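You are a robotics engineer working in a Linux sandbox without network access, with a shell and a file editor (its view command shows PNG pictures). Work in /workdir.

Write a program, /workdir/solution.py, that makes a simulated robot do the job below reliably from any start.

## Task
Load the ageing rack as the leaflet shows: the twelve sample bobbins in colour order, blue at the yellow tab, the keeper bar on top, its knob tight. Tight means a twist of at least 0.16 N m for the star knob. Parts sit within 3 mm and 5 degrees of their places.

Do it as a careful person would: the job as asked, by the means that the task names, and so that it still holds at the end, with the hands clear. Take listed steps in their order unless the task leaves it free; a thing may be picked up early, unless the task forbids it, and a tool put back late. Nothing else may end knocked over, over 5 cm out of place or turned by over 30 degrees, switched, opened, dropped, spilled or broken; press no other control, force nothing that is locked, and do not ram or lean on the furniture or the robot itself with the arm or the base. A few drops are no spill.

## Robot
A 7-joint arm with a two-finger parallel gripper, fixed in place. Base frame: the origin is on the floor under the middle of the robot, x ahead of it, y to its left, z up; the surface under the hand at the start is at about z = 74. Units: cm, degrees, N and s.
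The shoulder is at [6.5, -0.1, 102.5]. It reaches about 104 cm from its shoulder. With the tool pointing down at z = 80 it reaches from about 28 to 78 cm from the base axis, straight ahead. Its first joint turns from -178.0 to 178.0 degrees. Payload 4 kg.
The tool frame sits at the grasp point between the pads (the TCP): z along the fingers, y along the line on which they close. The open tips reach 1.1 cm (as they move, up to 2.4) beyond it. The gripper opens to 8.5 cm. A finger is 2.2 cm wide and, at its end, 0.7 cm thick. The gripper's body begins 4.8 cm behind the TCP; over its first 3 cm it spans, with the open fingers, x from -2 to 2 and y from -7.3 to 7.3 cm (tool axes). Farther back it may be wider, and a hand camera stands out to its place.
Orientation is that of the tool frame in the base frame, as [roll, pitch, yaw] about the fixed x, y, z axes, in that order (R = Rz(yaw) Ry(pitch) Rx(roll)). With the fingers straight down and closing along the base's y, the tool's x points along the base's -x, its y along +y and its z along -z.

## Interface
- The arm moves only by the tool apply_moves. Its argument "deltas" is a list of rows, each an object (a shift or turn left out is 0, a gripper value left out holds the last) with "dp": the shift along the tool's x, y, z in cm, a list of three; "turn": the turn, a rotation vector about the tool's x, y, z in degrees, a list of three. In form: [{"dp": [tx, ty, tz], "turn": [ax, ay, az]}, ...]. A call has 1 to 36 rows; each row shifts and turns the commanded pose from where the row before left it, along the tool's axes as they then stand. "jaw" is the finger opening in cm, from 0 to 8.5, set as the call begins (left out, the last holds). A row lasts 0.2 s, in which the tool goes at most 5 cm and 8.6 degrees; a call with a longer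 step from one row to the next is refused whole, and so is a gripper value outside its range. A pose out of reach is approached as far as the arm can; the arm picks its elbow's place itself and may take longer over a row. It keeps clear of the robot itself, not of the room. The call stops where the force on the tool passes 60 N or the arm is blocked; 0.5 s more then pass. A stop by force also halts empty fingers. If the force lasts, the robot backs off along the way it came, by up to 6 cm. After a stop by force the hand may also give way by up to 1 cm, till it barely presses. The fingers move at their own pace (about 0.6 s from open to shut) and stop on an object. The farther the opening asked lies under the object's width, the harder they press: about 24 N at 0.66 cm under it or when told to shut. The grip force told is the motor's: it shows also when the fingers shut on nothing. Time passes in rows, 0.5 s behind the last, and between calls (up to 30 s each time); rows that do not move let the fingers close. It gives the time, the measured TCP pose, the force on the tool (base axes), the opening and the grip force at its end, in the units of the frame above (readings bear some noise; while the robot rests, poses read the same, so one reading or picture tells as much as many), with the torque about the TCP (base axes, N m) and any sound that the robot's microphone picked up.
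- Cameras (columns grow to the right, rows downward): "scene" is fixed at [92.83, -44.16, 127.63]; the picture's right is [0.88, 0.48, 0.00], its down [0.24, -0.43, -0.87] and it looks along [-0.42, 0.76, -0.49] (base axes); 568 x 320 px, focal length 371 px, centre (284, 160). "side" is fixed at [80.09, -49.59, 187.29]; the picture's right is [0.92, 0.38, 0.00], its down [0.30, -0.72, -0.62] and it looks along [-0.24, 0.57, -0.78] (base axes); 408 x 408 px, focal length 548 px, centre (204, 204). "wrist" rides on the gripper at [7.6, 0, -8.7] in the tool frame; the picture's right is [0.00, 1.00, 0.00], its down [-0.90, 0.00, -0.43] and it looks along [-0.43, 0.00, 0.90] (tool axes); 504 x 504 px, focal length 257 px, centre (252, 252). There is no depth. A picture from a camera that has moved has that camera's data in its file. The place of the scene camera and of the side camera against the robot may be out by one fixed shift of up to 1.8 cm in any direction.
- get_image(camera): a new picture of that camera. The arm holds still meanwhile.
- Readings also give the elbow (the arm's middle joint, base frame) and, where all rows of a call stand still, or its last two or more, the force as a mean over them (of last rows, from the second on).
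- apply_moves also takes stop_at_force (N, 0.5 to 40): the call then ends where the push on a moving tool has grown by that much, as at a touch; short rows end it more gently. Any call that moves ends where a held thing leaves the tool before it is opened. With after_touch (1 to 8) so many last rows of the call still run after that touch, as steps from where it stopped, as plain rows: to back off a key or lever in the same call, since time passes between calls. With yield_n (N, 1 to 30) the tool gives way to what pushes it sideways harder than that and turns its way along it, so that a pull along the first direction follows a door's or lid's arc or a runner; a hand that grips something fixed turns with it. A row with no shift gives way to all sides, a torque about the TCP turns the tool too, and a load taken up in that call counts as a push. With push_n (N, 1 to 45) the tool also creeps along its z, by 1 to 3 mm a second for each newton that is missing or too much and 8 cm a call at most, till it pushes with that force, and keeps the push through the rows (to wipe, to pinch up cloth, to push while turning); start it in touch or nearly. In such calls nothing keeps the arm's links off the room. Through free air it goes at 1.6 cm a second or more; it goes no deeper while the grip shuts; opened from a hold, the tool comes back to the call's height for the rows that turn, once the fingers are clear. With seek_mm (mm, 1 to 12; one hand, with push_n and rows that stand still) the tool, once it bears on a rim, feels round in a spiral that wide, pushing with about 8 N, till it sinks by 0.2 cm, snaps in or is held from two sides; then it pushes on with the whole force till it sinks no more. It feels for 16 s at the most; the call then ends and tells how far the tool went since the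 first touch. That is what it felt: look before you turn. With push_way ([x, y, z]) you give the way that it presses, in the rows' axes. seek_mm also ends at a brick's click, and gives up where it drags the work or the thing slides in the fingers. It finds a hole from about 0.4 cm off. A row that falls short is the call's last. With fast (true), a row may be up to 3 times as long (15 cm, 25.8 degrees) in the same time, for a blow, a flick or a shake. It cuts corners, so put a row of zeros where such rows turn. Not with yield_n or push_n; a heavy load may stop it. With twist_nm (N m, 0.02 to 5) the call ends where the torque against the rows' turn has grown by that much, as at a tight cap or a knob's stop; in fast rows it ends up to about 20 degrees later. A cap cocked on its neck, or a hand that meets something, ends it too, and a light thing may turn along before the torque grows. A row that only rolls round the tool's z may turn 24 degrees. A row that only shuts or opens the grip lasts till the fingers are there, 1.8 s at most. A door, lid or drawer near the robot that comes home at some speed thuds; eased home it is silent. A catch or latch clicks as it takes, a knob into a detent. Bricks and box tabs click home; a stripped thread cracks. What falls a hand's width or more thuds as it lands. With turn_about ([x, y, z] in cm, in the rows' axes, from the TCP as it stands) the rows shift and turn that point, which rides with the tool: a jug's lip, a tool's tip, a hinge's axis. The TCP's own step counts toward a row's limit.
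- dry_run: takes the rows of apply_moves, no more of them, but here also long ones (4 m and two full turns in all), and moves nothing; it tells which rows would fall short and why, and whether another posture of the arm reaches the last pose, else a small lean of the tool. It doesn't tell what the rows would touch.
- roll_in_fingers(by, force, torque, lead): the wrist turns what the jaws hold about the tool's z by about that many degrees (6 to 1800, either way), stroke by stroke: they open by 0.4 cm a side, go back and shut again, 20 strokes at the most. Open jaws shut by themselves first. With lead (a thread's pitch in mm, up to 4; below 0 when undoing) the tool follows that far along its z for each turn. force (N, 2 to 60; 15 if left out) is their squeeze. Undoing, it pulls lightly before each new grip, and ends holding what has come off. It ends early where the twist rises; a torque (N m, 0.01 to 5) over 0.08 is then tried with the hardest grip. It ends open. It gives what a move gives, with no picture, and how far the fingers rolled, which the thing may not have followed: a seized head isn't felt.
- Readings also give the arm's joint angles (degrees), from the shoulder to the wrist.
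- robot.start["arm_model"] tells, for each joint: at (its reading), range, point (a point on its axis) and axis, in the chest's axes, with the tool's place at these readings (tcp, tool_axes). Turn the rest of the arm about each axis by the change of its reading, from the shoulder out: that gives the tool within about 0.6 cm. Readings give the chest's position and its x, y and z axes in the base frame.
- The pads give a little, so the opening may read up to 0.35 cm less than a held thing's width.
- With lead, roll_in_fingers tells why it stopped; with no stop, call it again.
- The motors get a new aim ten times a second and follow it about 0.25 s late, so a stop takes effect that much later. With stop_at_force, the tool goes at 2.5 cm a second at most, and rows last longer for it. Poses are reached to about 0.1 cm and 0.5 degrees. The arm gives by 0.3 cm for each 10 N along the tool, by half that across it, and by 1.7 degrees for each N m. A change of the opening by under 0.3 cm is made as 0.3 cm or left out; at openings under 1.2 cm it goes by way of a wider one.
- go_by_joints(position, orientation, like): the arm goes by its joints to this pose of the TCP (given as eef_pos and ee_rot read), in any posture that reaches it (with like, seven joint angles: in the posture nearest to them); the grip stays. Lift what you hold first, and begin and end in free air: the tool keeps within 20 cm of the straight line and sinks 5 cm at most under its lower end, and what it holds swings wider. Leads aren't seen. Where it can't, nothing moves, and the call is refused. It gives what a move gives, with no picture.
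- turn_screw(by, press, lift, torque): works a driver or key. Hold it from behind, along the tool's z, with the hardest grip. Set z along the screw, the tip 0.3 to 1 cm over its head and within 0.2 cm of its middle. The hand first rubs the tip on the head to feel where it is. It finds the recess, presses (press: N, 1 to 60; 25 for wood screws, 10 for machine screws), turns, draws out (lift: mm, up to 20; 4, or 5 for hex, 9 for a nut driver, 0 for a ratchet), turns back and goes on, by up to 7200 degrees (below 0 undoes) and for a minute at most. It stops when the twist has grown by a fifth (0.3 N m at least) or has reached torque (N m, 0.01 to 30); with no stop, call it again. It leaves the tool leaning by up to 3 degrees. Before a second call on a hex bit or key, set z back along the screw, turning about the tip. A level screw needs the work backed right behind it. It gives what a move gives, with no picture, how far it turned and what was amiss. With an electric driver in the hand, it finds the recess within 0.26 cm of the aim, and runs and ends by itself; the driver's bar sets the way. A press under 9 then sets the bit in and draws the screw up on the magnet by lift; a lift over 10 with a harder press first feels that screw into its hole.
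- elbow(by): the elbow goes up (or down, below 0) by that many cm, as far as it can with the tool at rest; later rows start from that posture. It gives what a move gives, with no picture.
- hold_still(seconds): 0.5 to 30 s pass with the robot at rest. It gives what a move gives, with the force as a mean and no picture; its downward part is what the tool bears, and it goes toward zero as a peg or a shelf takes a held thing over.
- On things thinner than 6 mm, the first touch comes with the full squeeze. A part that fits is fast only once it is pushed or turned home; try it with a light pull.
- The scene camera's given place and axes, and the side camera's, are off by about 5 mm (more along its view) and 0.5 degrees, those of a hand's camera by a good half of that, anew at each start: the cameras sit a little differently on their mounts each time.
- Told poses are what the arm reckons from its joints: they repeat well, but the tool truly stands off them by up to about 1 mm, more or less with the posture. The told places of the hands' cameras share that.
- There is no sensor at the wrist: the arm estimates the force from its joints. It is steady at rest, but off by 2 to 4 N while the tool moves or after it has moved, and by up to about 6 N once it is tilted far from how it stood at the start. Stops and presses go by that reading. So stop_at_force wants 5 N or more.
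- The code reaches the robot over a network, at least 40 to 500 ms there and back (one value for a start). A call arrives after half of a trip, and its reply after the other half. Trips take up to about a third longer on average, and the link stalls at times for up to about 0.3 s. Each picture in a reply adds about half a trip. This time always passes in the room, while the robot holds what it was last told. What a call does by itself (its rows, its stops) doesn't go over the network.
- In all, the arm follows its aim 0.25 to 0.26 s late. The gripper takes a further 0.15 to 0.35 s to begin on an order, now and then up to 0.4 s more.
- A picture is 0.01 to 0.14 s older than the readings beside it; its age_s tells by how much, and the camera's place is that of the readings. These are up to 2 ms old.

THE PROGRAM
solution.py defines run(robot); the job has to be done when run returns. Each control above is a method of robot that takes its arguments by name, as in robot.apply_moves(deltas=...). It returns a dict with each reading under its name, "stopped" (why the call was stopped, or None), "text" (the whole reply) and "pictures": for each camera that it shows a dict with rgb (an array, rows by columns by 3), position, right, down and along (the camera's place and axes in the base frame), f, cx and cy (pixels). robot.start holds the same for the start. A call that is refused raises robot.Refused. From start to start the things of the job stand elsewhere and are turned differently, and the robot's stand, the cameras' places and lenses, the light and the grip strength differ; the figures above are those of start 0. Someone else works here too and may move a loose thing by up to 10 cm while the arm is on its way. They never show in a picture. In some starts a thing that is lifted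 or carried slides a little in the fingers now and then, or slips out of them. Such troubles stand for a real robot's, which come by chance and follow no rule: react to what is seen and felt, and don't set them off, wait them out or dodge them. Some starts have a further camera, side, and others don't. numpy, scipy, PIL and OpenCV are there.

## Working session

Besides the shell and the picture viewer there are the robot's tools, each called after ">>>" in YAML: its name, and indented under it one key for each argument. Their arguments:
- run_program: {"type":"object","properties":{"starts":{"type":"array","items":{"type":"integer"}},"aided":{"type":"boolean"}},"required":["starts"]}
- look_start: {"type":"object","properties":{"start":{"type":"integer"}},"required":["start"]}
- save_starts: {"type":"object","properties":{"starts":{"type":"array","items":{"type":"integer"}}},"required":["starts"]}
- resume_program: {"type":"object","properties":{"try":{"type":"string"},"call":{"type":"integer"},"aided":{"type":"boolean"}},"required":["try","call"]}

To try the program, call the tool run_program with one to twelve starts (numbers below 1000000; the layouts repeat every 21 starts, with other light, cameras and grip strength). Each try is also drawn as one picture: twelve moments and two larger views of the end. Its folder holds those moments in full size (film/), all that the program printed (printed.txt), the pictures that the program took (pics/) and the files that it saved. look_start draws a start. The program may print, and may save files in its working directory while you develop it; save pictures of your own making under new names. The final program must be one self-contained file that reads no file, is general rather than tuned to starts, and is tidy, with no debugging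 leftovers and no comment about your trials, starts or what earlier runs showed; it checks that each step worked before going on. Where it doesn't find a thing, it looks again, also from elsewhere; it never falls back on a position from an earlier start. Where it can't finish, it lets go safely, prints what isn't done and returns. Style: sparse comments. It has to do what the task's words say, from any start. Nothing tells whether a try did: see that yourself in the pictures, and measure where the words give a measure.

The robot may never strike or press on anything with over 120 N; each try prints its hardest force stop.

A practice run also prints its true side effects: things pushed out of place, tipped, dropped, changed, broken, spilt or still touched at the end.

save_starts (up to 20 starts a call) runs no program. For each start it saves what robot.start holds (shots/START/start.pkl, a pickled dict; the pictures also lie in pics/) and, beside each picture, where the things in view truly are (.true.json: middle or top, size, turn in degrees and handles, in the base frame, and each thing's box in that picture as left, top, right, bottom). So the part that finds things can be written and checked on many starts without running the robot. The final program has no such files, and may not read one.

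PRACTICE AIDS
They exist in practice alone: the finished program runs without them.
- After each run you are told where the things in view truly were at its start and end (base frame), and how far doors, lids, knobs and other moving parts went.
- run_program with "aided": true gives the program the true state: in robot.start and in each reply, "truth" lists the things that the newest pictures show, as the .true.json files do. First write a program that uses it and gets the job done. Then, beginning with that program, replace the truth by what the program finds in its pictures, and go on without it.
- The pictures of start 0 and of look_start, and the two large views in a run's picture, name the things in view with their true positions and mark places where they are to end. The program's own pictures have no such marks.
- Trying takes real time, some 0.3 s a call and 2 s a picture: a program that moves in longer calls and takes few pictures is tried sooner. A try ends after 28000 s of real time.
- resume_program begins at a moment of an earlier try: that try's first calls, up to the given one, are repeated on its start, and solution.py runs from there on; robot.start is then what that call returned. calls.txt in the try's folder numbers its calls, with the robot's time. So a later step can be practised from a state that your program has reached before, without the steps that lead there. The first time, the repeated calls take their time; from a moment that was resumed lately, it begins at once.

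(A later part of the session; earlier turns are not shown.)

View /workdir/v/a.png

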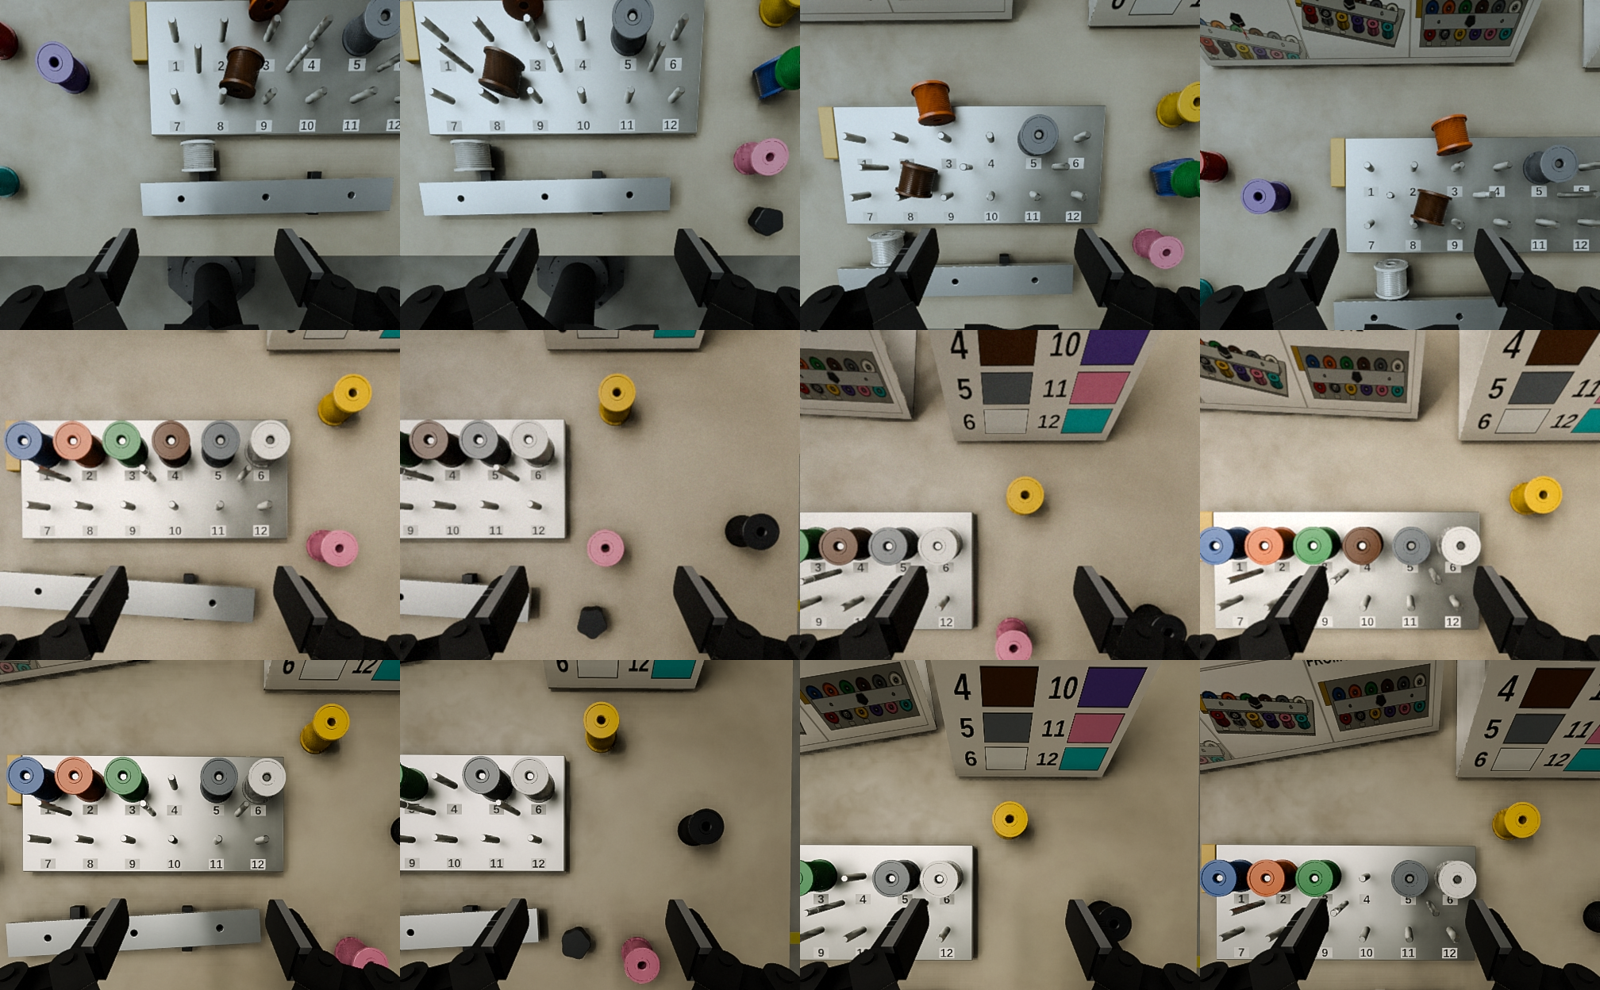

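```bash
cd /workdir && ls && wc -l src/* && cat src/a_core.py
```

```text
ba0.py
cal.pkl
chk.py
col.pkl
ds.py
ds2.py
exp_base.py
lib.py
mk.sh
nav.py
pics
runs
shots
solution.py
src
src_v0
src_v1
start0
t1.py
t10.py
t11.py
t12.py
t13.py
t14.py
t15.py
t2.py
t3.py
t4.py
t5.py
t6.py
t7.py
t8.py
t9.py
t_err.py
t_hand.py
t_prof.py
t_seat.py
tools_view.py
v
x_start1.npy
  271 src/a_core.py
  324 src/b_view.py
  178 src/c_parts.py
  712 src/d_job.py
  115 src/x_aided.py
  109 src/x_drop.py
   12 src/x_knob.py
   49 src/x_stress.py
   16 src/z_trace.py
 1786 total
"""Load the ageing rack: twelve bobbins in colour order, the keeper bar, the star knob."""
import contextlib

import cv2
import numpy as np
from scipy import ndimage
from scipy.optimize import least_squares, linear_sum_assignment
from scipy.spatial.transform import Rotation

UP = np.array([0.0, 0.0, 1.0])
ORDER = ("blue", "orange", "green", "brown", "grey", "white",
         "red", "black", "yellow", "purple", "pink", "teal")

# Sizes in cm. The rack's frame: origin on the plate under the stud, x away from the tab.
TABLE_GUESS = 74.0
PLATE = (17.5, 7.8, 1.2)
SPINDLES = np.array([[5.6 * (k % 6 - 2.5), 3.6 if k < 6 else -3.6, 0.0] for k in range(12)])
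SPINDLE_H, PIN_H, PIN_X = 3.3, 5.2, 11.2
BOBBIN_R, BOBBIN_H, BORE_R, GROOVES = 2.2, 3.6, 0.52, (0.92, 1.85)
BAR = (16.5, 2.2, 0.8)
BAR_REST, BAR_HOLE_R = 1.2, 0.46
KNOB_R, KNOB_LOBE, KNOB_H = 1.83, 0.125, 2.0
CARD_LEAN, CARDS = np.radians(28), ((21.0, 26.5), (10.0, 23.1))

CAMERA = np.array([7.6, 0.0, -8.7])
UPPER_ARM, FOREARM, WRIST = 42.1, 31.4, 31.0
LEAN = 25.0  # at this lean of the tool the hand camera looks straight down
SAG = 2.0  # room kept under a carried part in case it slides in the fingers
TORQUE = 0.28


class Failed(Exception):
    """The job can't go on."""


class Retry(Exception):
    """A step went wrong; the part has to be looked for anew."""


def flat(angle):
    return np.array([np.cos(np.radians(angle)), np.sin(np.radians(angle)), 0.0])


def unit(vectors):
    return vectors / np.maximum(np.linalg.norm(vectors, axis=-1, keepdims=True), 1e-9)


def turn(vector):
    return Rotation.from_rotvec(vector, degrees=True).as_matrix()


def yawed(angle):
    return turn(UP * angle)


def tipped(axis):
    """The shortest turn that takes the vertical to an axis."""
    return Rotation.align_vectors([axis], [UP])[0].as_matrix()


def wrap(angle, period=360.0):
    return (angle + period / 2) % period - period / 2


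def bearing(vector):
    return float(np.degrees(np.arctan2(vector[1], vector[0])))


def between(a, b):
    return float(np.degrees(np.arctan2(np.linalg.norm(np.cross(a, b)), np.dot(a, b))))


def swing(axes, other):
    return float(np.degrees(Rotation.from_matrix(axes.T @ other).magnitude()))


def apart(a, b):
    return float(np.hypot(a[0] - b[0], a[1] - b[1]))


def at_height(point, z):
    return np.array([point[0], point[1], z])


def attitude(head, lean, roll=0.0):
    """Tool axes with the camera on the side `head` and the fingers leaning that way."""
    return Rotation.from_euler("ZYX", [head, -lean, 180 + roll], degrees=True).as_matrix()


# ---------------------------------------------------------------- clearance

def tip_reach(opening):
    """How far the finger tips stand beyond the TCP."""
    return np.sqrt(5.75 ** 2 - (opening / 2 - 0.55) ** 2) - 3.3


def hand_shape(opening):
    """Spheres (x, y, z, radius) in the tool frame that cover the hand and the wrist."""
    tip, half = tip_reach(opening), opening / 2
    outline = ((0.35, 0.75), (1.0, 0.8), (1.8, 1.2), (2.6, 1.7), (3.5, 2.3), (4.3, 2.9), (5.0, 3.1), (5.6, 3.1))
    finger = [(x * (0.75 if back < 2 else 1.0), half + y, tip - back, 0.37)
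              for back, thick in outline for y in np.arange(thick - 0.35, 0.3, -0.8) for x in (-1, 0, 1)]
    finger += [(x, half + 0.75 + t * (0.55 - half), tip - 4.45 - t * (3.3 + tip), 0.6)
               for t in (0, 0.15, 0.3, 0.5) for x in (-1.35, 0, 1.35)]
    finger += [(0, 5.3, -6.5, 2.0), (0, 5.2, -8.5, 2.0), (0, 2.3, -6.6, 2.0), (6.0, 3.0, -15.5, 2.4)]
    body = [(8.1, 0, -9.9, 2.1), (5.2, 0, -11.5, 1.4), (-4.6, 0, -10.0, 2.3), (0, 0, -10.5, 4.0)]
    return np.vstack([finger, np.multiply(finger, [1, -1, 1, 1]), body, [(0, 0, -z, 4.9) for z in range(15, 32, 4)]])


def dots(points, radius=0.1):
    return np.c_[points, np.full(len(points), radius)]


def depth(spheres, axes):
    """How far a shape hangs below the TCP."""
    return float((spheres[:, 3] - spheres[:, :3] @ axes[2]).max())


def outside(*gaps):
    gaps = np.array(gaps)
    return np.linalg.norm(np.maximum(gaps, 0), axis=0) + np.minimum(gaps.max(0), 0)


def drum(centre, axes, radius, half):
    """A cylinder, as the function that gives the distances of points from it."""
    def distance(points):
        x, y, z = ((points - centre) @ axes).T
        return outside(np.hypot(x, y) - radius, abs(z) - half)
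    return distance


def box(centre, axes, halves):
    return lambda points: outside(*(abs((points - centre) @ axes) - halves).T)


def wedge(foot, yaw, half_x, height):
    """A card that leans back from the middle of its lower edge, with its stand."""
    axes = yawed(yaw)

    def distance(points):
        x, y, z = ((points - foot) @ axes).T
        front = z * np.sin(CARD_LEAN) - y * np.cos(CARD_LEAN)
        return outside(abs(x) - half_x, np.maximum(front, y - 0.75 * height), z - height)
    return distance


def distances(points, solids):
    return np.min([solid(points) for solid in solids], axis=0)


def clearance(poses, spheres, solids):
    if not solids:
        return np.inf
    points = np.concatenate([p + spheres[:, :3] @ axes.T for p, axes in poses])
    return float((distances(points, solids) - np.tile(spheres[:, 3], len(poses))).min())


# ---------------------------------------------------------------- the arm

class Arm:
    """Keeps the commanded pose (p, axes) and the last reading."""

    def __init__(self, robot):
        self.robot = robot
        self.reading = robot.start
        self.p, self.axes = self.measured()
        first_joint = robot.start["arm_model"]["point"][0]
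        self.shoulder = np.array(robot.start["chest position"]) + at_height(first_joint, 0.0)

    def measured(self):
        axes = Rotation.from_euler("xyz", self.reading["ee_rot"], degrees=True).as_matrix()
        return np.array(self.reading["eef_pos"], float), axes

    @property
    def width(self):
        return self.reading["gripper_width"]

    def azimuth(self, p):
        return bearing(p - self.shoulder)

    def stance(self, p, axes):
        """A pose's heading, within half a turn of the arm's own, its lean and its roll."""
        azimuth = self.azimuth(p)
        return np.array([azimuth + wrap(bearing(axes[:, 0]) - azimuth), np.degrees(np.arcsin(axes[2, 0])),
                         np.degrees(np.arctan2(-axes[2, 1], -axes[2, 2]))])

    def strain(self, p, axes):
        """How awkward a pose is with the elbow up: 0 at ease, infinite out of reach."""
        arm = p - WRIST * axes[:, 2] - self.shoulder
        span, radius = np.linalg.norm(arm), np.hypot(arm[0], arm[1])
        if not 27.5 < span < 72.3 or radius < 14:
            return np.inf
        along = (span ** 2 + UPPER_ARM ** 2 - FOREARM ** 2) / (2 * span)
        above = unit(np.cross(arm, np.cross(UP, arm)))
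        forearm = arm * (1 - along / span) - above * np.sqrt(UPPER_ARM ** 2 - along ** 2)
        bend = between(forearm, axes[:, 2])
        twist = between(np.cross(axes[:, 2], forearm), axes[:, 1])
        excess = [(28 - bend) / 25, (bend - 104) / 6, (twist - 135) / 25, (span - 69.5) / 4, (31 - span) / 4,
                  (20 - radius) / 8]
        return float(np.maximum(excess, 0).sum())

    def rows(self, poses, step):
        rows, p, axes = [], self.p, self.axes
        for goal, goal_axes in poses:
            spin = Rotation.from_matrix(axes.T @ goal_axes).as_rotvec(degrees=True)
            n = int(max(1, np.ceil(np.linalg.norm(goal - p) / step), np.ceil(np.linalg.norm(spin) / 8.4)))
            for k in range(n):
                shift = (axes @ turn(spin * k / n)).T @ (goal - p) / n
                rows.append({"dp": shift.tolist(), "turn": (spin / n).tolist()})
            p, axes = goal, goal_axes
        return rows

    def run(self, rows, **options):
        """Runs rows; tells whether they all ran."""
        for first in range(0, len(rows), 36):
            part = rows[first:first + 36]
            self.reading = self.robot.apply_moves(deltas=part, **options)
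            for row in part:
                self.p = self.p + self.axes @ row["dp"]
                self.axes = self.axes @ turn(row["turn"])
            trace(self, options)
            p, axes = self.measured()
            if self.reading["stopped"] or "push_n" in options:
                self.p, self.axes = p, axes
                return not self.reading["stopped"]
            if np.linalg.norm(p - self.p) > 1.0 or swing(axes, self.axes) > 4:
                self.p, self.axes = p, axes
                return False
        return True

    def follow(self, poses, step=4.0, **options):
        return self.run(self.rows(poses, step), **options)

    def shift(self, by, step=3.0, **options):
        return self.follow([(self.p + by, self.axes)], step, **options)

    def aim(self, p, axes, step=3.0, **options):
        """Moves by what the measured pose lacks of a goal."""
        now, now_axes = self.measured()
        return self.follow([(self.p + p - now, axes @ now_axes.T @ self.axes)], step, **options)

    def rest(self, count=1, **options):
        return self.run([{"dp": [0.0] * 3, "turn": [0.0] * 3}] * count, **options)

    def grip(self, opening):
        self.rest(jaw=float(opening))

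    def call(self, control, **arguments):
        """Uses a control that picks its own motion."""
        self.reading = getattr(self.robot, control)(**arguments)
        self.p, self.axes = self.measured()
        trace(self, {control: arguments})

    def by_joints(self, p, head, lean):
        azimuth = self.azimuth(p)
        self.call("go_by_joints", position=p.tolist(), like=[azimuth, 10, 0, 90, 0, 55, wrap(head - azimuth)],
                  orientation=Rotation.from_matrix(attitude(head, lean)).as_euler("xyz", degrees=True).tolist())

    def raise_elbow(self):
        across = unit(np.cross(UP, self.p - WRIST * self.axes[:, 2] - self.shoulder))
        if abs((np.array(self.reading["elbow"]) - self.shoulder) @ across) > 14:
            self.call("elbow", by=25)


def glide(stops, step):
    """Poses along straight lines through stops (p, stance), at most a step apart."""
    poses = []
    for (p0, stance0), (p1, stance1) in zip(stops, stops[1:]):
        n = int(max(1, np.ceil(np.linalg.norm(p1 - p0) / step), np.ceil(np.linalg.norm(stance1 - stance0) / (2 * step))))
        poses += [(p0 + (p1 - p0) * t, attitude(*(stance0 + (stance1 - stance0) * t))) for t in np.arange(1, n + 1) / n]
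    return poses
```

```bash
cd /workdir && cat src/b_view.py
```

```text
# ---------------------------------------------------------------- pictures

def hand_mask(opening):
    """The pixels of the hand camera that the gripper covers."""
    tip, half = tip_reach(opening), opening / 2
    links = [([(half, tip), (half + 0.8, tip), (half, tip - 3.8), (half + 0.8, tip - 3.8)], 1.1),
             ([(half + 0.7, tip - 0.9), (half + 1.4, tip - 2.0), (half + 0.1, tip - 4.4), (half + 3.2, tip - 4.8),
               (half + 3.2, tip - 5.6)], 1.3),
             ([(half + 0.1, tip - 4.1), (half + 1.4, tip - 4.1), (0.5, -7.6), (2.4, -8.0)], 2.0),
             ([(half + 2.0, tip - 4.8), (half + 3.3, tip - 4.8), (5.4, -8.6), (7.4, -8.4)], 1.1),
             ([(0.0, -6.5), (3.2, -6.6), (0.0, -8.6), (4.0, -8.6)], 2.1)]
    axes = np.array([[0, 1, 0], [-0.903, 0, -0.43], [-0.43, 0, 0.903]])
    mask = np.zeros((504, 504), np.uint8)
    for corners, depth in links:
        for side in (-1, 1):
            q = (np.array([(x, side * y, z) for y, z in corners for x in (-depth, depth)]) - CAMERA) @ axes.T
            cv2.fillConvexPoly(mask, cv2.convexHull(np.int32(252 + 256.7 * q[:, :2] / q[:, 2:])), 1)
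    mask[408:] = 1
    return mask


class View:
    """A picture of the hand camera."""

    def __init__(self, picture, opening, mount):
        self.rgb = np.asarray(picture["rgb"], np.float32) / 255
        self.lab = cv2.cvtColor(self.rgb, cv2.COLOR_RGB2Lab)
        self.told = (np.array(picture["position"], float),
                     np.array([picture[k] for k in ("right", "down", "along")], float).T)
        self.f, self.middle = picture["f"], np.array([picture["cx"], picture["cy"]]) - 0.5
        hand = cv2.resize(hand_mask(opening), self.rgb.shape[1::-1], interpolation=cv2.INTER_NEAREST)
        dark = (self.lab[..., 0] < 22).astype(np.uint8)
        hand |= cv2.dilate(hand, disc(14)) & dark if opening > 4.8 or opening < 3 else 0
        self.free = 1 - cv2.dilate(hand, disc(4)).astype(np.float32)
        self.free[:2], self.free[:, :2], self.free[:, -2:] = 0, 0, 0
        self.mount(mount)

    def mount(self, error):
        """Applies the error of the camera's mounting: a shift and a turn in its own axes."""
        position, axes = self.told
        self.position, self.axes = position + axes @ error[:3], axes @ turn(error[3:])

    def project(self, points):
        q = (points - self.position) @ self.axes
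        return self.middle + self.f * q[..., :2] / np.maximum(q[..., 2:], 0.01)

    def scale(self, point):
        return self.f / max(float((point - self.position) @ self.axes[:, 2]), 1.0)

    def sees(self, points):
        return sample(self.free, self.project(points)) > 0.99

    def colours(self, points):
        return sample(self.lab, self.project(points))


def disc(radius):
    return cv2.getStructuringElement(cv2.MORPH_ELLIPSE, (2 * radius + 1, 2 * radius + 1))


def sample(image, pixels, method=cv2.INTER_LINEAR):
    shape = pixels.shape[:-1]
    grid = np.clip(pixels.reshape(-1, 2), -9, 9999).astype(np.float32)
    count = len(grid)
    grid = np.concatenate([grid, np.zeros((-count % 512 or 512, 2), np.float32)]).reshape(-1, 512, 2)
    values = cv2.remap(image, grid, None, method)
    return values.reshape(-1, *image.shape[2:])[:count].reshape(shape + image.shape[2:])


def patch(centre, axes, half_x, half_y, cell):
    """Points of a grid in the plane of the first two axes."""
    x, y = np.meshgrid(np.arange(-round(half_x / cell), round(half_x / cell) + 1) * cell,
                       np.arange(-round(half_y / cell), round(half_y / cell) + 1) * cell)
    return centre + x[..., None] * axes[:, 0] + y[..., None] * axes[:, 1]


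def edge_field(lab, blur, floor):
    """Per pixel the doubled angle of the colour gradient as (cos, sin), fading out below `floor`."""
    smooth = cv2.GaussianBlur(lab, (0, 0), blur)
    gx, gy = (cv2.Sobel(smooth, cv2.CV_32F, *d) / 8 for d in ((1, 0), (0, 1)))
    xx, yy, xy = (gx * gx).sum(2), (gy * gy).sum(2), (gx * gy).sum(2)
    return np.dstack([xx - yy, 2 * xy]) / (xx + yy + floor ** 2)[..., None]


class Plan:
    """The edges that several views agree on in a plane, level unless axes are given."""

    def __init__(self, views, centre, half, cell=0.16, axes=np.eye(3)):
        self.cell, self.points = cell, patch(centre, axes, *np.broadcast_to(half, 2), cell)
        total, squares, seen = 0.0, 0.0, 0.0
        for view in views:
            pixels = view.project(self.points)
            free = cv2.erode(sample(view.free, pixels), disc(2))
            field = edge_field(sample(view.lab, pixels), 0.8, 2.0) * free[..., None]
            total, squares, seen = total + field, squares + (field ** 2).sum(2), seen + free
        self.field = total / np.maximum(seen, 1)[..., None]
        self.agreement = ((total ** 2).sum(2) - squares) / np.maximum(seen * (seen - 1), 2)

    def match(self, points, tangents):
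        """How well a flat outline fits at each place, 1 at best."""
        size = int(np.abs(points[:, :2]).max() / self.cell) + 2
        kernel = np.zeros((2 * size + 1, 2 * size + 1, 2), np.float32)
        column, row = (np.rint(points[:, :2] / self.cell).astype(int) + size).T
        angle = 2 * np.arctan2(tangents[:, 1], tangents[:, 0])
        np.add.at(kernel, (row, column), -np.c_[np.cos(angle), np.sin(angle)] / len(points))
        return sum(cv2.filter2D(self.field[..., k], -1, kernel[..., k], borderType=cv2.BORDER_CONSTANT)
                   for k in range(2))

    def search(self, outline, yaws, least, spacing):
        """The best fits of an outline as (score, centre, yaw), best first."""
        points, tangents = outline
        scores = np.array([self.match(points @ yawed(yaw).T, tangents @ yawed(yaw).T) for yaw in yaws])
        best = scores.max(0)
        peaks = (best > least) & (best == ndimage.maximum_filter(best, int(2 * spacing / self.cell)))
        found = [(float(best[i, j]), self.points[i, j], float(yaws[scores[:, i, j].argmax()]))
                 for i, j in np.argwhere(peaks)]
        return sorted(found, key=lambda item: -item[0])


# ---------------------------------------------------------------- outlines

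def ring(radius, count, z=0.0, x=0.0, lobe=0.0):
    angle = (np.arange(count) + 0.5) * 2 * np.pi / count
    out = np.c_[np.cos(angle), np.sin(angle), np.zeros(count)]
    r, r_dash = radius + lobe * np.cos(5 * angle), -5 * lobe * np.sin(5 * angle)
    tangents = np.cross(UP, out) * r[:, None] + out * r_dash[:, None]
    return out * r[:, None] + [x, 0, z], tangents / np.linalg.norm(tangents, axis=1)[:, None]


def rectangle(half_x, half_y, pitch, z=0.0):
    corners = np.array([[1, -1, 0], [1, 1, 0], [-1, 1, 0], [-1, -1, 0]]) * [half_x, half_y, 0] + UP * z
    sides = []
    for a, b in zip(corners, np.roll(corners, -1, 0)):
        length = np.linalg.norm(b - a)
        t = np.linspace(0.3, length - 0.3, int(length / pitch))[:, None] / length
        sides.append((a + (b - a) * t, np.tile((b - a) / length, (len(t), 1))))
    return joined(*sides)


def joined(*outlines):
    return tuple(np.concatenate(part) for part in zip(*outlines))


class Shape:
    """A part's edges about its middle. Each is (outline, face, outer): the face is +1 above and -1 below,
    and an outer edge also shows from the side."""

    def __init__(self, radius, half, edges):
        self.radius, self.half = radius, half
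        self.points, self.tangents = joined(*[outline for outline, _, _ in edges])
        self.face = np.concatenate([np.full(len(outline[0]), face) for outline, face, _ in edges])
        self.outer = np.concatenate([np.full(len(outline[0]), outer) for outline, _, outer in edges])
        self.top = self.points[self.face > 0], self.tangents[self.face > 0]

    def visible(self, eye):
        rays = unit(eye - self.points)
        from_side = (rays * np.cross(self.tangents, UP)).sum(1) > 0.12
        return (rays[:, 2] * self.face > np.where(self.outer, 0.05, 0.3)) | (self.outer & from_side)


BOBBIN = Shape(BOBBIN_R, BOBBIN_H / 2, [
    (ring(radius, count, face * (BOBBIN_H / 2 - 0.1)), face, outer)
    for face in (1, -1) for radius, count, outer in ((BOBBIN_R, 56, True), (BORE_R, 28, False))])
KNOB = Shape(KNOB_R, KNOB_H / 2, [
    (ring(KNOB_R, 60, 0.95, lobe=KNOB_LOBE), 1, True), (ring(KNOB_R, 60, -0.4, lobe=KNOB_LOBE), -1, True)])
KEEPER = Shape(BAR[1], BAR[2] / 2, [
    edge for face in (1, -1) for edge in [(rectangle(BAR[0], BAR[1], 0.6, face * BAR[2] / 2), face, True)]
    + [(ring(BAR_HOLE_R, 20, face * BAR[2] / 2, x), face, False) for x in (-PIN_X, 0, PIN_X)]])


def find_edges(view, points, tangents, reach):
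    """For each outline point: the nearest strong edge across it, as pixel, normal and strength."""
    pixels = view.project(points)
    along = view.project(points + 0.02 * tangents) - pixels
    along /= np.maximum(np.linalg.norm(along, axis=1, keepdims=True), 1e-9)
    normals = along[:, ::-1] * [1, -1]
    offsets = np.arange(-reach - 1, reach + 1.01, 0.25)
    line = pixels[:, None] + offsets[:, None] * normals[:, None]
    profile = sum(sample(view.lab, line + along[:, None] * k) for k in (-1, 0, 1)) / 3
    slope_ = np.linalg.norm(ndimage.gaussian_filter1d(profile, 2.4, axis=1, order=1, mode="nearest"), axis=2) * 4
    inner = slope_[:, 1:-1]
    peaks = inner * (inner >= slope_[:, :-2]) * (inner > slope_[:, 2:])
    best = (np.sqrt(peaks) * np.exp(-0.5 * (offsets[1:-1] / reach) ** 2)).argmax(1) + 1
    rows = np.arange(len(points))
    a, b, c = slope_[rows, best - 1], slope_[rows, best], slope_[rows, best + 1]
    shift = offsets[best] + 0.125 * np.clip((a - c) / np.minimum(a - 2 * b + c, -1e-6), -1, 1)
    return pixels + shift[:, None] * normals, normals, peaks[rows, best - 1]


def fit_part(views, part, centre, axes, freedom, reach=0.3):
    """Fits a part's edges to the views. The rows of `freedom` are the motions allowed, each a shift and
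    a turn of likely size. Gives centre, axes and the share of the visible outline that lies on edges."""
    freedom, x, support = np.asarray(freedom, float), np.zeros(len(freedom)), 0.0

    def posed(x):
        motion = x @ freedom
        return centre + motion[:3], turn(motion[3:]) @ axes

    for shrink in (1.0, 0.6, 0.35, 0.0, 0.0):
        c, r = posed(x)
        matches = []
        for view in views:
            shown = part.visible((view.position - c) @ r) & view.sees(c + part.points @ r.T)
            if shown.sum() > 8:
                pixels = max(1.5, shrink * reach * view.scale(c))
                points = part.points[shown]
                matches.append((view, points, *find_edges(view, c + points @ r.T, part.tangents[shown] @ r.T, pixels)))
        if not matches:
            return centre, axes, 0.0
        strength = np.concatenate([m[4] for m in matches])
        weight = strength / np.hypot(strength, 4.0)

        def gaps(x):
            c, r = posed(x)
            return np.concatenate([((view.project(c + points @ r.T) - found) * normals).sum(1)
                                   for view, points, found, normals, _ in matches])

        soft = max(0.4, 0.3 * pixels)
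        for _ in range(4):
            gap = gaps(x)
            jacobian = np.array([gaps(x + step) - gap for step in np.eye(len(x)) * 1e-3]).T / 1e-3
            w = weight ** 2 / (1 + (gap / soft) ** 2)
            x = x - np.linalg.solve(jacobian.T * w @ jacobian + np.eye(len(x)), jacobian.T * w @ gap + x)
        support = float(np.mean(np.minimum(strength / 2.5, 1) * (np.abs(gaps(x)) < 0.9)))
    return (*posed(x), support)


def grooves(view, centre, axes):
    """How plainly the grooves in a bobbin's top show at a pose, 1 at best."""
    contrast = []
    for radius in GROOVES:
        rings = [centre + ring(radius + side, 60, BOBBIN.half * np.sign(axes[2, 2]))[0] @ axes.T
                 for side in (-0.09, 0, 0.09)]
        inner, line, outer = (np.log(view.colours(points)[:, 0] + 3) for points in rings)
        contrast.append(np.clip(5 * (inner + outer - 2 * line), -1, 1) * view.sees(rings[1]))
    return float(np.mean(contrast))


def motions(shifts=(), turns=()):
    return np.array([[*v, 0, 0, 0] for v in shifts] + [[0, 0, 0, *v] for v in turns], float)


LEVEL = motions(np.eye(3)[:2])
LEVEL_TURN = motions(np.eye(3)[:2], [UP * 10])
LOOSE = motions(np.eye(3), np.eye(3) * 15)


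# ---------------------------------------------------------------- the rack

# Where the ink of each spindle's number has its centre, on the plate.
NUMBERS = SPINDLES + [0, -3.16, 0] + np.array([
    [-0.01, -0.05], [-0.01, -0.03], [0.03, 0.02], [0.05, 0.00], [0.00, 0.03], [-0.02, 0.00],
    [0.01, 0.13], [0.00, 0.01], [0.01, 0.03], [0.07, 0.00], [0.00, -0.03], [0.02, 0.00]]) @ np.eye(3)[:2]


def read_numbers(view, origin, axes):
    """The numbers that show clean in a view, as (index, pixel)."""
    found, cell = [], 0.05
    for k, place in enumerate(NUMBERS):
        centre = origin + axes @ place
        half_x = 0.78 if k >= 9 else 0.52
        for _ in range(3):
            points = patch(centre, axes, 1.3, 1.0, cell)
            x, y = np.moveaxis((points - centre) @ axes[:, :2], -1, 0)
            inside = (abs(x) < half_x) & (abs(y) < 0.62)
            grey = view.colours(points)[..., 0]
            paper = cv2.morphologyEx(grey, cv2.MORPH_CLOSE, np.ones((13, 13), np.uint8))
            ink = np.clip((paper - grey) / (paper + 2), 0, 1)
            ink = np.clip(ink - 0.25 * ink[inside].max(), 0, 1)
            mass = (ink * inside).sum()
            if mass < 1.5 or not view.sees(points[inside]).all():
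                break
            centre = (points * (ink * inside)[..., None]).sum((0, 1)) / mass
        else:
            border = (abs(x) < half_x + 0.16) & (abs(y) < 0.7) & ~inside
            height = np.sqrt((ink * inside * y * y).sum() / mass)
            even = paper[inside | border].min() > 0.72 * paper[inside].max()
            if even and (ink * border).sum() < 0.05 * mass and 0.19 < height < 0.36:
                found.append((k, view.project(centre)))
    return found


def spot_rack(views, centre):
    """A first pose (origin, yaw) of the rack from its outline and the yellow tab, or None."""
    plan = Plan(views, at_height(centre, TABLE_GUESS + PLATE[2]), 42, 0.25)
    best = None
    for score, origin, yaw in plan.search(rectangle(PLATE[0], PLATE[1], 0.5), np.arange(0, 180, 1.5), 0.35, 3)[:6]:
        for way in (yaw - 180, yaw):
            tab, plate = (patch(origin + yawed(way) @ [x, 4.5, 0], yawed(way), 0.4, 2, 0.4) for x in (-18.5, -16.6))
            yellow = [np.median(v.colours(tab)[..., 2]) - np.median(v.colours(plate)[..., 2])
                      for v in views if v.sees(tab).all()]
            if yellow and np.median(yellow) > 16 and (best is None or score > best[0]):
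                best = (score, origin, way)
    return best and best[1:]


def fit_rack(views, origin, yaw, mount, calibrate):
    """Adjusts the rack's pose, and if asked the camera's mounting, to the numbers. Also gives how many agree."""
    x = np.r_[mount, origin, yaw]
    for soft in (1.5, 0.5, 0.3):
        for view in views:
            view.mount(x[:6])
        marks = [(view, read_numbers(view, x[6:9], yawed(x[9]))) for view in views]
        marks = [(view, NUMBERS[[k for k, _ in found]], np.array([p for _, p in found]))
                 for view, found in marks if found]
        if not marks:
            return origin, yaw, mount, 0

        def gaps(x):
            for view in views:
                view.mount(x[:6])
            return np.concatenate([view.project(x[6:9] + places @ yawed(x[9]).T) - pixels
                                   for view, places, pixels in marks])

        def residuals(x):
            gap = gaps(x).ravel()
            robust = np.sign(gap) * np.sqrt(np.log1p((gap / soft) ** 2)) * soft / 0.4
            drift = x[:6] / 0.27 if calibrate else (x[:6] - mount) / 0.002
            return np.r_[robust, drift, (x[8] - TABLE_GUESS - PLATE[2]) / 0.15]

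        x = least_squares(residuals, x).x
    return x[6:9], x[9], x[:6], int((np.linalg.norm(gaps(x), axis=1) < 0.8).sum())
```

```bash
cd /workdir && cat src/c_parts.py
```

```text
# ---------------------------------------------------------------- colours

# Linear RGB on a scale where the table has TABLE_TINT.
TABLE_TINT = np.array([1.0, 0.88, 0.70])
TINTS = {name: np.array(tint) for name, tint in {
    "blue": (0.0, 0.23, 0.95), "orange": (1.35, 0.29, 0.0), "green": (0.0, 0.57, 0.06), "brown": (0.31, 0.10, 0.01),
    "grey": (0.31, 0.35, 0.39), "white": (1.5, 1.5, 1.5), "red": (1.13, 0.04, 0.0), "black": (0.02, 0.02, 0.02),
    "yellow": (1.65, 1.03, 0.0), "purple": (0.24, 0.12, 0.72), "pink": (1.3, 0.45, 0.68), "teal": (0.07, 0.83, 0.81),
    "knob": (0.03, 0.03, 0.03)}.items()}


def balanced(view, table):
    """The picture in linear RGB, balanced on points of the table."""
    linear = view.rgb ** 2.2
    shown = table[view.sees(table)]
    level = np.median(sample(linear, view.project(shown)) if len(shown) > 20 else linear[view.free > 0], axis=0)
    return (linear * TABLE_TINT / level).astype(np.float32)


def mismatch(colours, tint, shade=0.65):
    """How far colours lie from a tint that may be shaded or washed out by gloss, in standard deviations."""
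    own = tint - tint.mean()
    if np.ptp(tint) > 0.2:
        gain = colours @ own / (own @ own)
    else:
        gain = colours.mean(-1) / tint.mean()
    rest = colours - np.clip(gain, shade, 1.5)[..., None] * tint
    gloss = np.clip(rest.mean(-1), 0, np.clip(2 * gain - 0.5, 0.04, 1.0))
    error = np.linalg.norm(rest - gloss[..., None], axis=-1) / (0.012 + 0.06 * colours.max(-1))
    return np.hypot(error, gloss / (0.15 + 0.7 * np.ptp(tint)))


def likeness(colours, name):
    """Per pixel, how likely it shows the named part rather than the table."""
    own = np.exp(-0.25 * mismatch(colours, TINTS[name], 0.12) ** 2)
    shade = np.clip(colours.mean(-1) / TABLE_TINT.mean(), 0.12, 1.4)[..., None]
    table = np.linalg.norm(colours - shade * TABLE_TINT, axis=-1) / (0.004 + 0.04 * colours.max(-1))
    return (own * (1 - np.exp(-0.25 * table ** 2))).astype(np.float32)


def top_colour(views, top, radii=(1.2, 1.5)):
    """The colour round a point on a level face, in the view with the least gloss."""
    points = top + joined(*[ring(radius, 24) for radius in radii])[0]
    colours = [np.median(sample(view.tints, view.project(points[shown])), axis=0)
               for view in views for shown in [view.sees(points)] if shown.mean() > 0.6]
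    return min(colours, key=min, default=TABLE_TINT)


def has_hole(views, top):
    """Whether a level face has a dark hole at a point."""
    ratios = [top_colour([view], top, (0.05, 0.15)).sum() / top_colour([view], top, (0.7, 0.9)).sum()
              for view in views if view.sees(top[None])[0]]
    return bool(ratios) and np.median(ratios) < 0.5


# ---------------------------------------------------------------- parts

def find_standing(views, centre, half):
    """The middles of the bobbins that stand upright with their middle at the height of `centre`."""
    found = []
    for _, top, _ in Plan(views, centre + UP * BOBBIN.half, half).search(BOBBIN.top, [0], 0.42, 3.4)[:20]:
        middle, _, support = fit_part(views, BOBBIN, top - UP * BOBBIN.half, np.eye(3), LEVEL)
        if support > 0.55:
            found.append(middle)
    return found


def find_level(views, shape, centre, half, yaws, cell=0.16):
    """Poses (score, middle, axes) of the knob or the bar that lies level with its middle at the height of `centre`."""
    found = []
    for score, top, yaw in Plan(views, centre + UP * shape.half, half, cell).search(shape.top, yaws, 0.3, 3)[:16]:
        middle, axes, support = fit_part(views, shape, top - UP * shape.half, yawed(yaw), LEVEL_TURN)
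        found.append((score * support, middle, axes))
    return sorted(found, key=lambda item: -item[0])


def drum_score(views, maps, shape, centres, axes):
    """How well cylinders at many poses agree with the edges and with the part's colour."""
    angle = (np.arange(24) + 0.5) * np.pi / 12
    cos, sin, front = np.cos(angle)[:, None], np.sin(angle)[:, None], np.cos(angle) > 0
    total, count, middle = 0.0, 0.0, centres[:, None]
    for view, (like, field) in zip(views, maps):
        ray = unit(view.position - centres)
        facing = (axes * ray).sum(1)
        near = (axes * np.where(facing < 0, -1, 1)[:, None])[:, None]
        side = unit(np.cross(near, ray[:, None] + 1e-6))
        out = cos * np.cross(side, near) + sin * side
        along = np.cross(near, out)
        rim, end = out * shape.radius, near * shape.half
        points = middle + np.concatenate([rim + end, rim[:, front] - end, (out * BORE_R + end)[:, ::2]], 1)
        tangents = np.concatenate([along, along[:, front], along[:, ::2]], 1)
        pixels = view.project(points)
        dx, dy = np.moveaxis(unit(view.project(points + 0.05 * tangents) - pixels), -1, 0)
        found = sample(field, pixels)
        edges = (dy * dy - dx * dx) * found[..., 0] - 2 * dx * dy * found[..., 1]
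        bore = np.clip(abs(facing) * 2 - 0.4, 0, 1) * (shape is BOBBIN)
        edges = (edges[:, :36].sum(1) + bore * edges[:, 36:].sum(1)) / (36 + 12 * bore)
        flanks = [side * way * 0.88 * shape.radius + end * t for way in (-1, 1) for t in (-0.5, 0, 0.5)]
        outline = np.concatenate([rim[:, ~front] + end, rim[:, front] - end, *flanks], 1)
        core, inner, outer = (sample(like, view.project(middle + outline * k)).mean(1) for k in (0.45, 0.87, 1.17))
        weight = np.clip(sample(view.free, pixels).mean(1) * 2 - 1, 0, 1)
        total, count = total + weight * (edges + inner - outer + 0.4 * core), count + weight
    return total / np.maximum(count + 0.2, 2.0)


def find_fallen(views, shape, name, centre, half, solids):
    """The best pose of a bobbin or the knob that lies anyhow, as (score, middle, axis)."""
    cell, rng = 0.6, np.random.default_rng(0)
    likes = [likeness(view.tints, name) * view.free for view in views]
    grid = patch(centre, np.eye(3), half, half, cell)[..., None, :] + UP * np.arange(1.0, 10, cell)[:, None]
    total, count = 0.0, 0.0
    for view, like in zip(views, likes):
        pixels = view.project(grid)
        total = total + np.sqrt(sample(cv2.GaussianBlur(like, (0, 0), 0.9 * view.scale(centre)), pixels))
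        count = count + sample(view.free, pixels)
    share = total / np.maximum(count + 0.3, 2.3)
    seeds = grid[share > 0.3]
    share = share[share > 0.3]
    if len(seeds):
        free = distances(seeds, solids) > 0.5 * shape.half
        seeds, share = seeds[free], share[free]
    if not len(seeds):
        return 0.0, centre, UP
    picks = rng.choice(len(seeds), 12000, p=share ** 4 / (share ** 4).sum())
    centres, axes = seeds[picks], unit(rng.normal(size=(len(picks), 3)) + UP * rng.choice([0, 0, 9], (len(picks), 1)))
    for blur, keep, spread in ((2.5, 400, 0.4), (2.0, 150, 0.3), (1.5, 50, 0.2), (0.9, 15, 0.1), (0.6, 5, 0.05)):
        maps = [(cv2.GaussianBlur(like, (0, 0), blur), cv2.GaussianBlur(edge_field(view.lab, 0.8, 2.0), (0, 0), blur))
                for view, like in zip(views, likes)]
        scores = drum_score(views, maps, shape, centres, axes)
        best = np.argsort(np.where(distances(centres, solids) > 0.4 * shape.half, -scores, 9))[:keep]
        centres, axes, scores = centres[best], axes[best], scores[best]
        for _ in range(30):
            new = (centres + rng.normal(size=centres.shape) * spread * rng.random((keep, 1)),
                   unit(axes + rng.normal(size=axes.shape) * spread * 0.7 * rng.random((keep, 1))))
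            new_scores = drum_score(views, maps, shape, *new)
            better = new_scores > scores
            centres[better], axes[better], scores[better] = new[0][better], new[1][better], new_scores[better]
    scores[distances(centres, solids) < 0.4 * shape.half] = 0
    return float(scores.max()), centres[scores.argmax()], axes[scores.argmax()]


def find_fallen_bar(views, centre, half):
    """The best pose of the bar at any height, level or not, as (score, middle, axes)."""
    best = (0.0, centre, np.eye(3))
    for height in np.arange(0.8, 8.1, 0.9):
        plan = Plan(views, centre + UP * height, half, 0.25)
        for _, top, yaw in plan.search(KEEPER.top, np.arange(0, 180, 2), 0.15, 2)[:3]:
            for tilt in ((0, 0, 0), (30, 0, 0), (-30, 0, 0), (0, 7, 0), (0, -7, 0)):
                middle, axes = top - UP * KEEPER.half, yawed(yaw) @ turn(tilt)
                for reach in (1.0, 0.4):
                    middle, axes, support = fit_part(views, KEEPER, middle, axes, LOOSE, reach)
                shown = max(view.sees(middle + KEEPER.points @ axes.T).mean() for view in views)
                best = max(best, (support * min(shown + 0.2, 1), middle, axes), key=lambda item: item[0])
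    return best


def find_cards(views, origin, yaw):
    """The leaflet and the colour card behind the rack, each as (foot, yaw, half width, height)."""
    cards, sweeps, cell = [], [], 0.3
    for slant in np.arange(-7.5, 7.6, 2.5):
        axes = yawed(yaw + slant) @ turn([90 - np.degrees(CARD_LEAN), 0, 0])
        for y in np.arange(8, 26, 0.4):
            foot = origin + yawed(yaw) @ [0, y, -PLATE[2]]
            plan = Plan(views, foot + axes[:, 1] * 6, (45, 6), cell, axes)
            sweeps.append((plan.agreement.mean(0), plan.points[0], yaw + slant))
    usual = np.median([columns for columns, _, _ in sweeps], axis=0)
    taken = np.zeros(len(usual), bool)
    for half, height in CARDS:
        span = int(2 * half / cell)
        means = np.array([ndimage.uniform_filter1d(np.where(taken, -0.1, columns - usual), span, mode="constant")
                          for columns, _, _ in sweeps])
        best, column = np.unravel_index(means.argmax(), means.shape)
        if means.max() > 0.08:
            cards.append((sweeps[best][1][column], sweeps[best][2], half + 1.0, height))
            taken[max(column - span // 2, 0):column + span // 2] = True
    return cards
```

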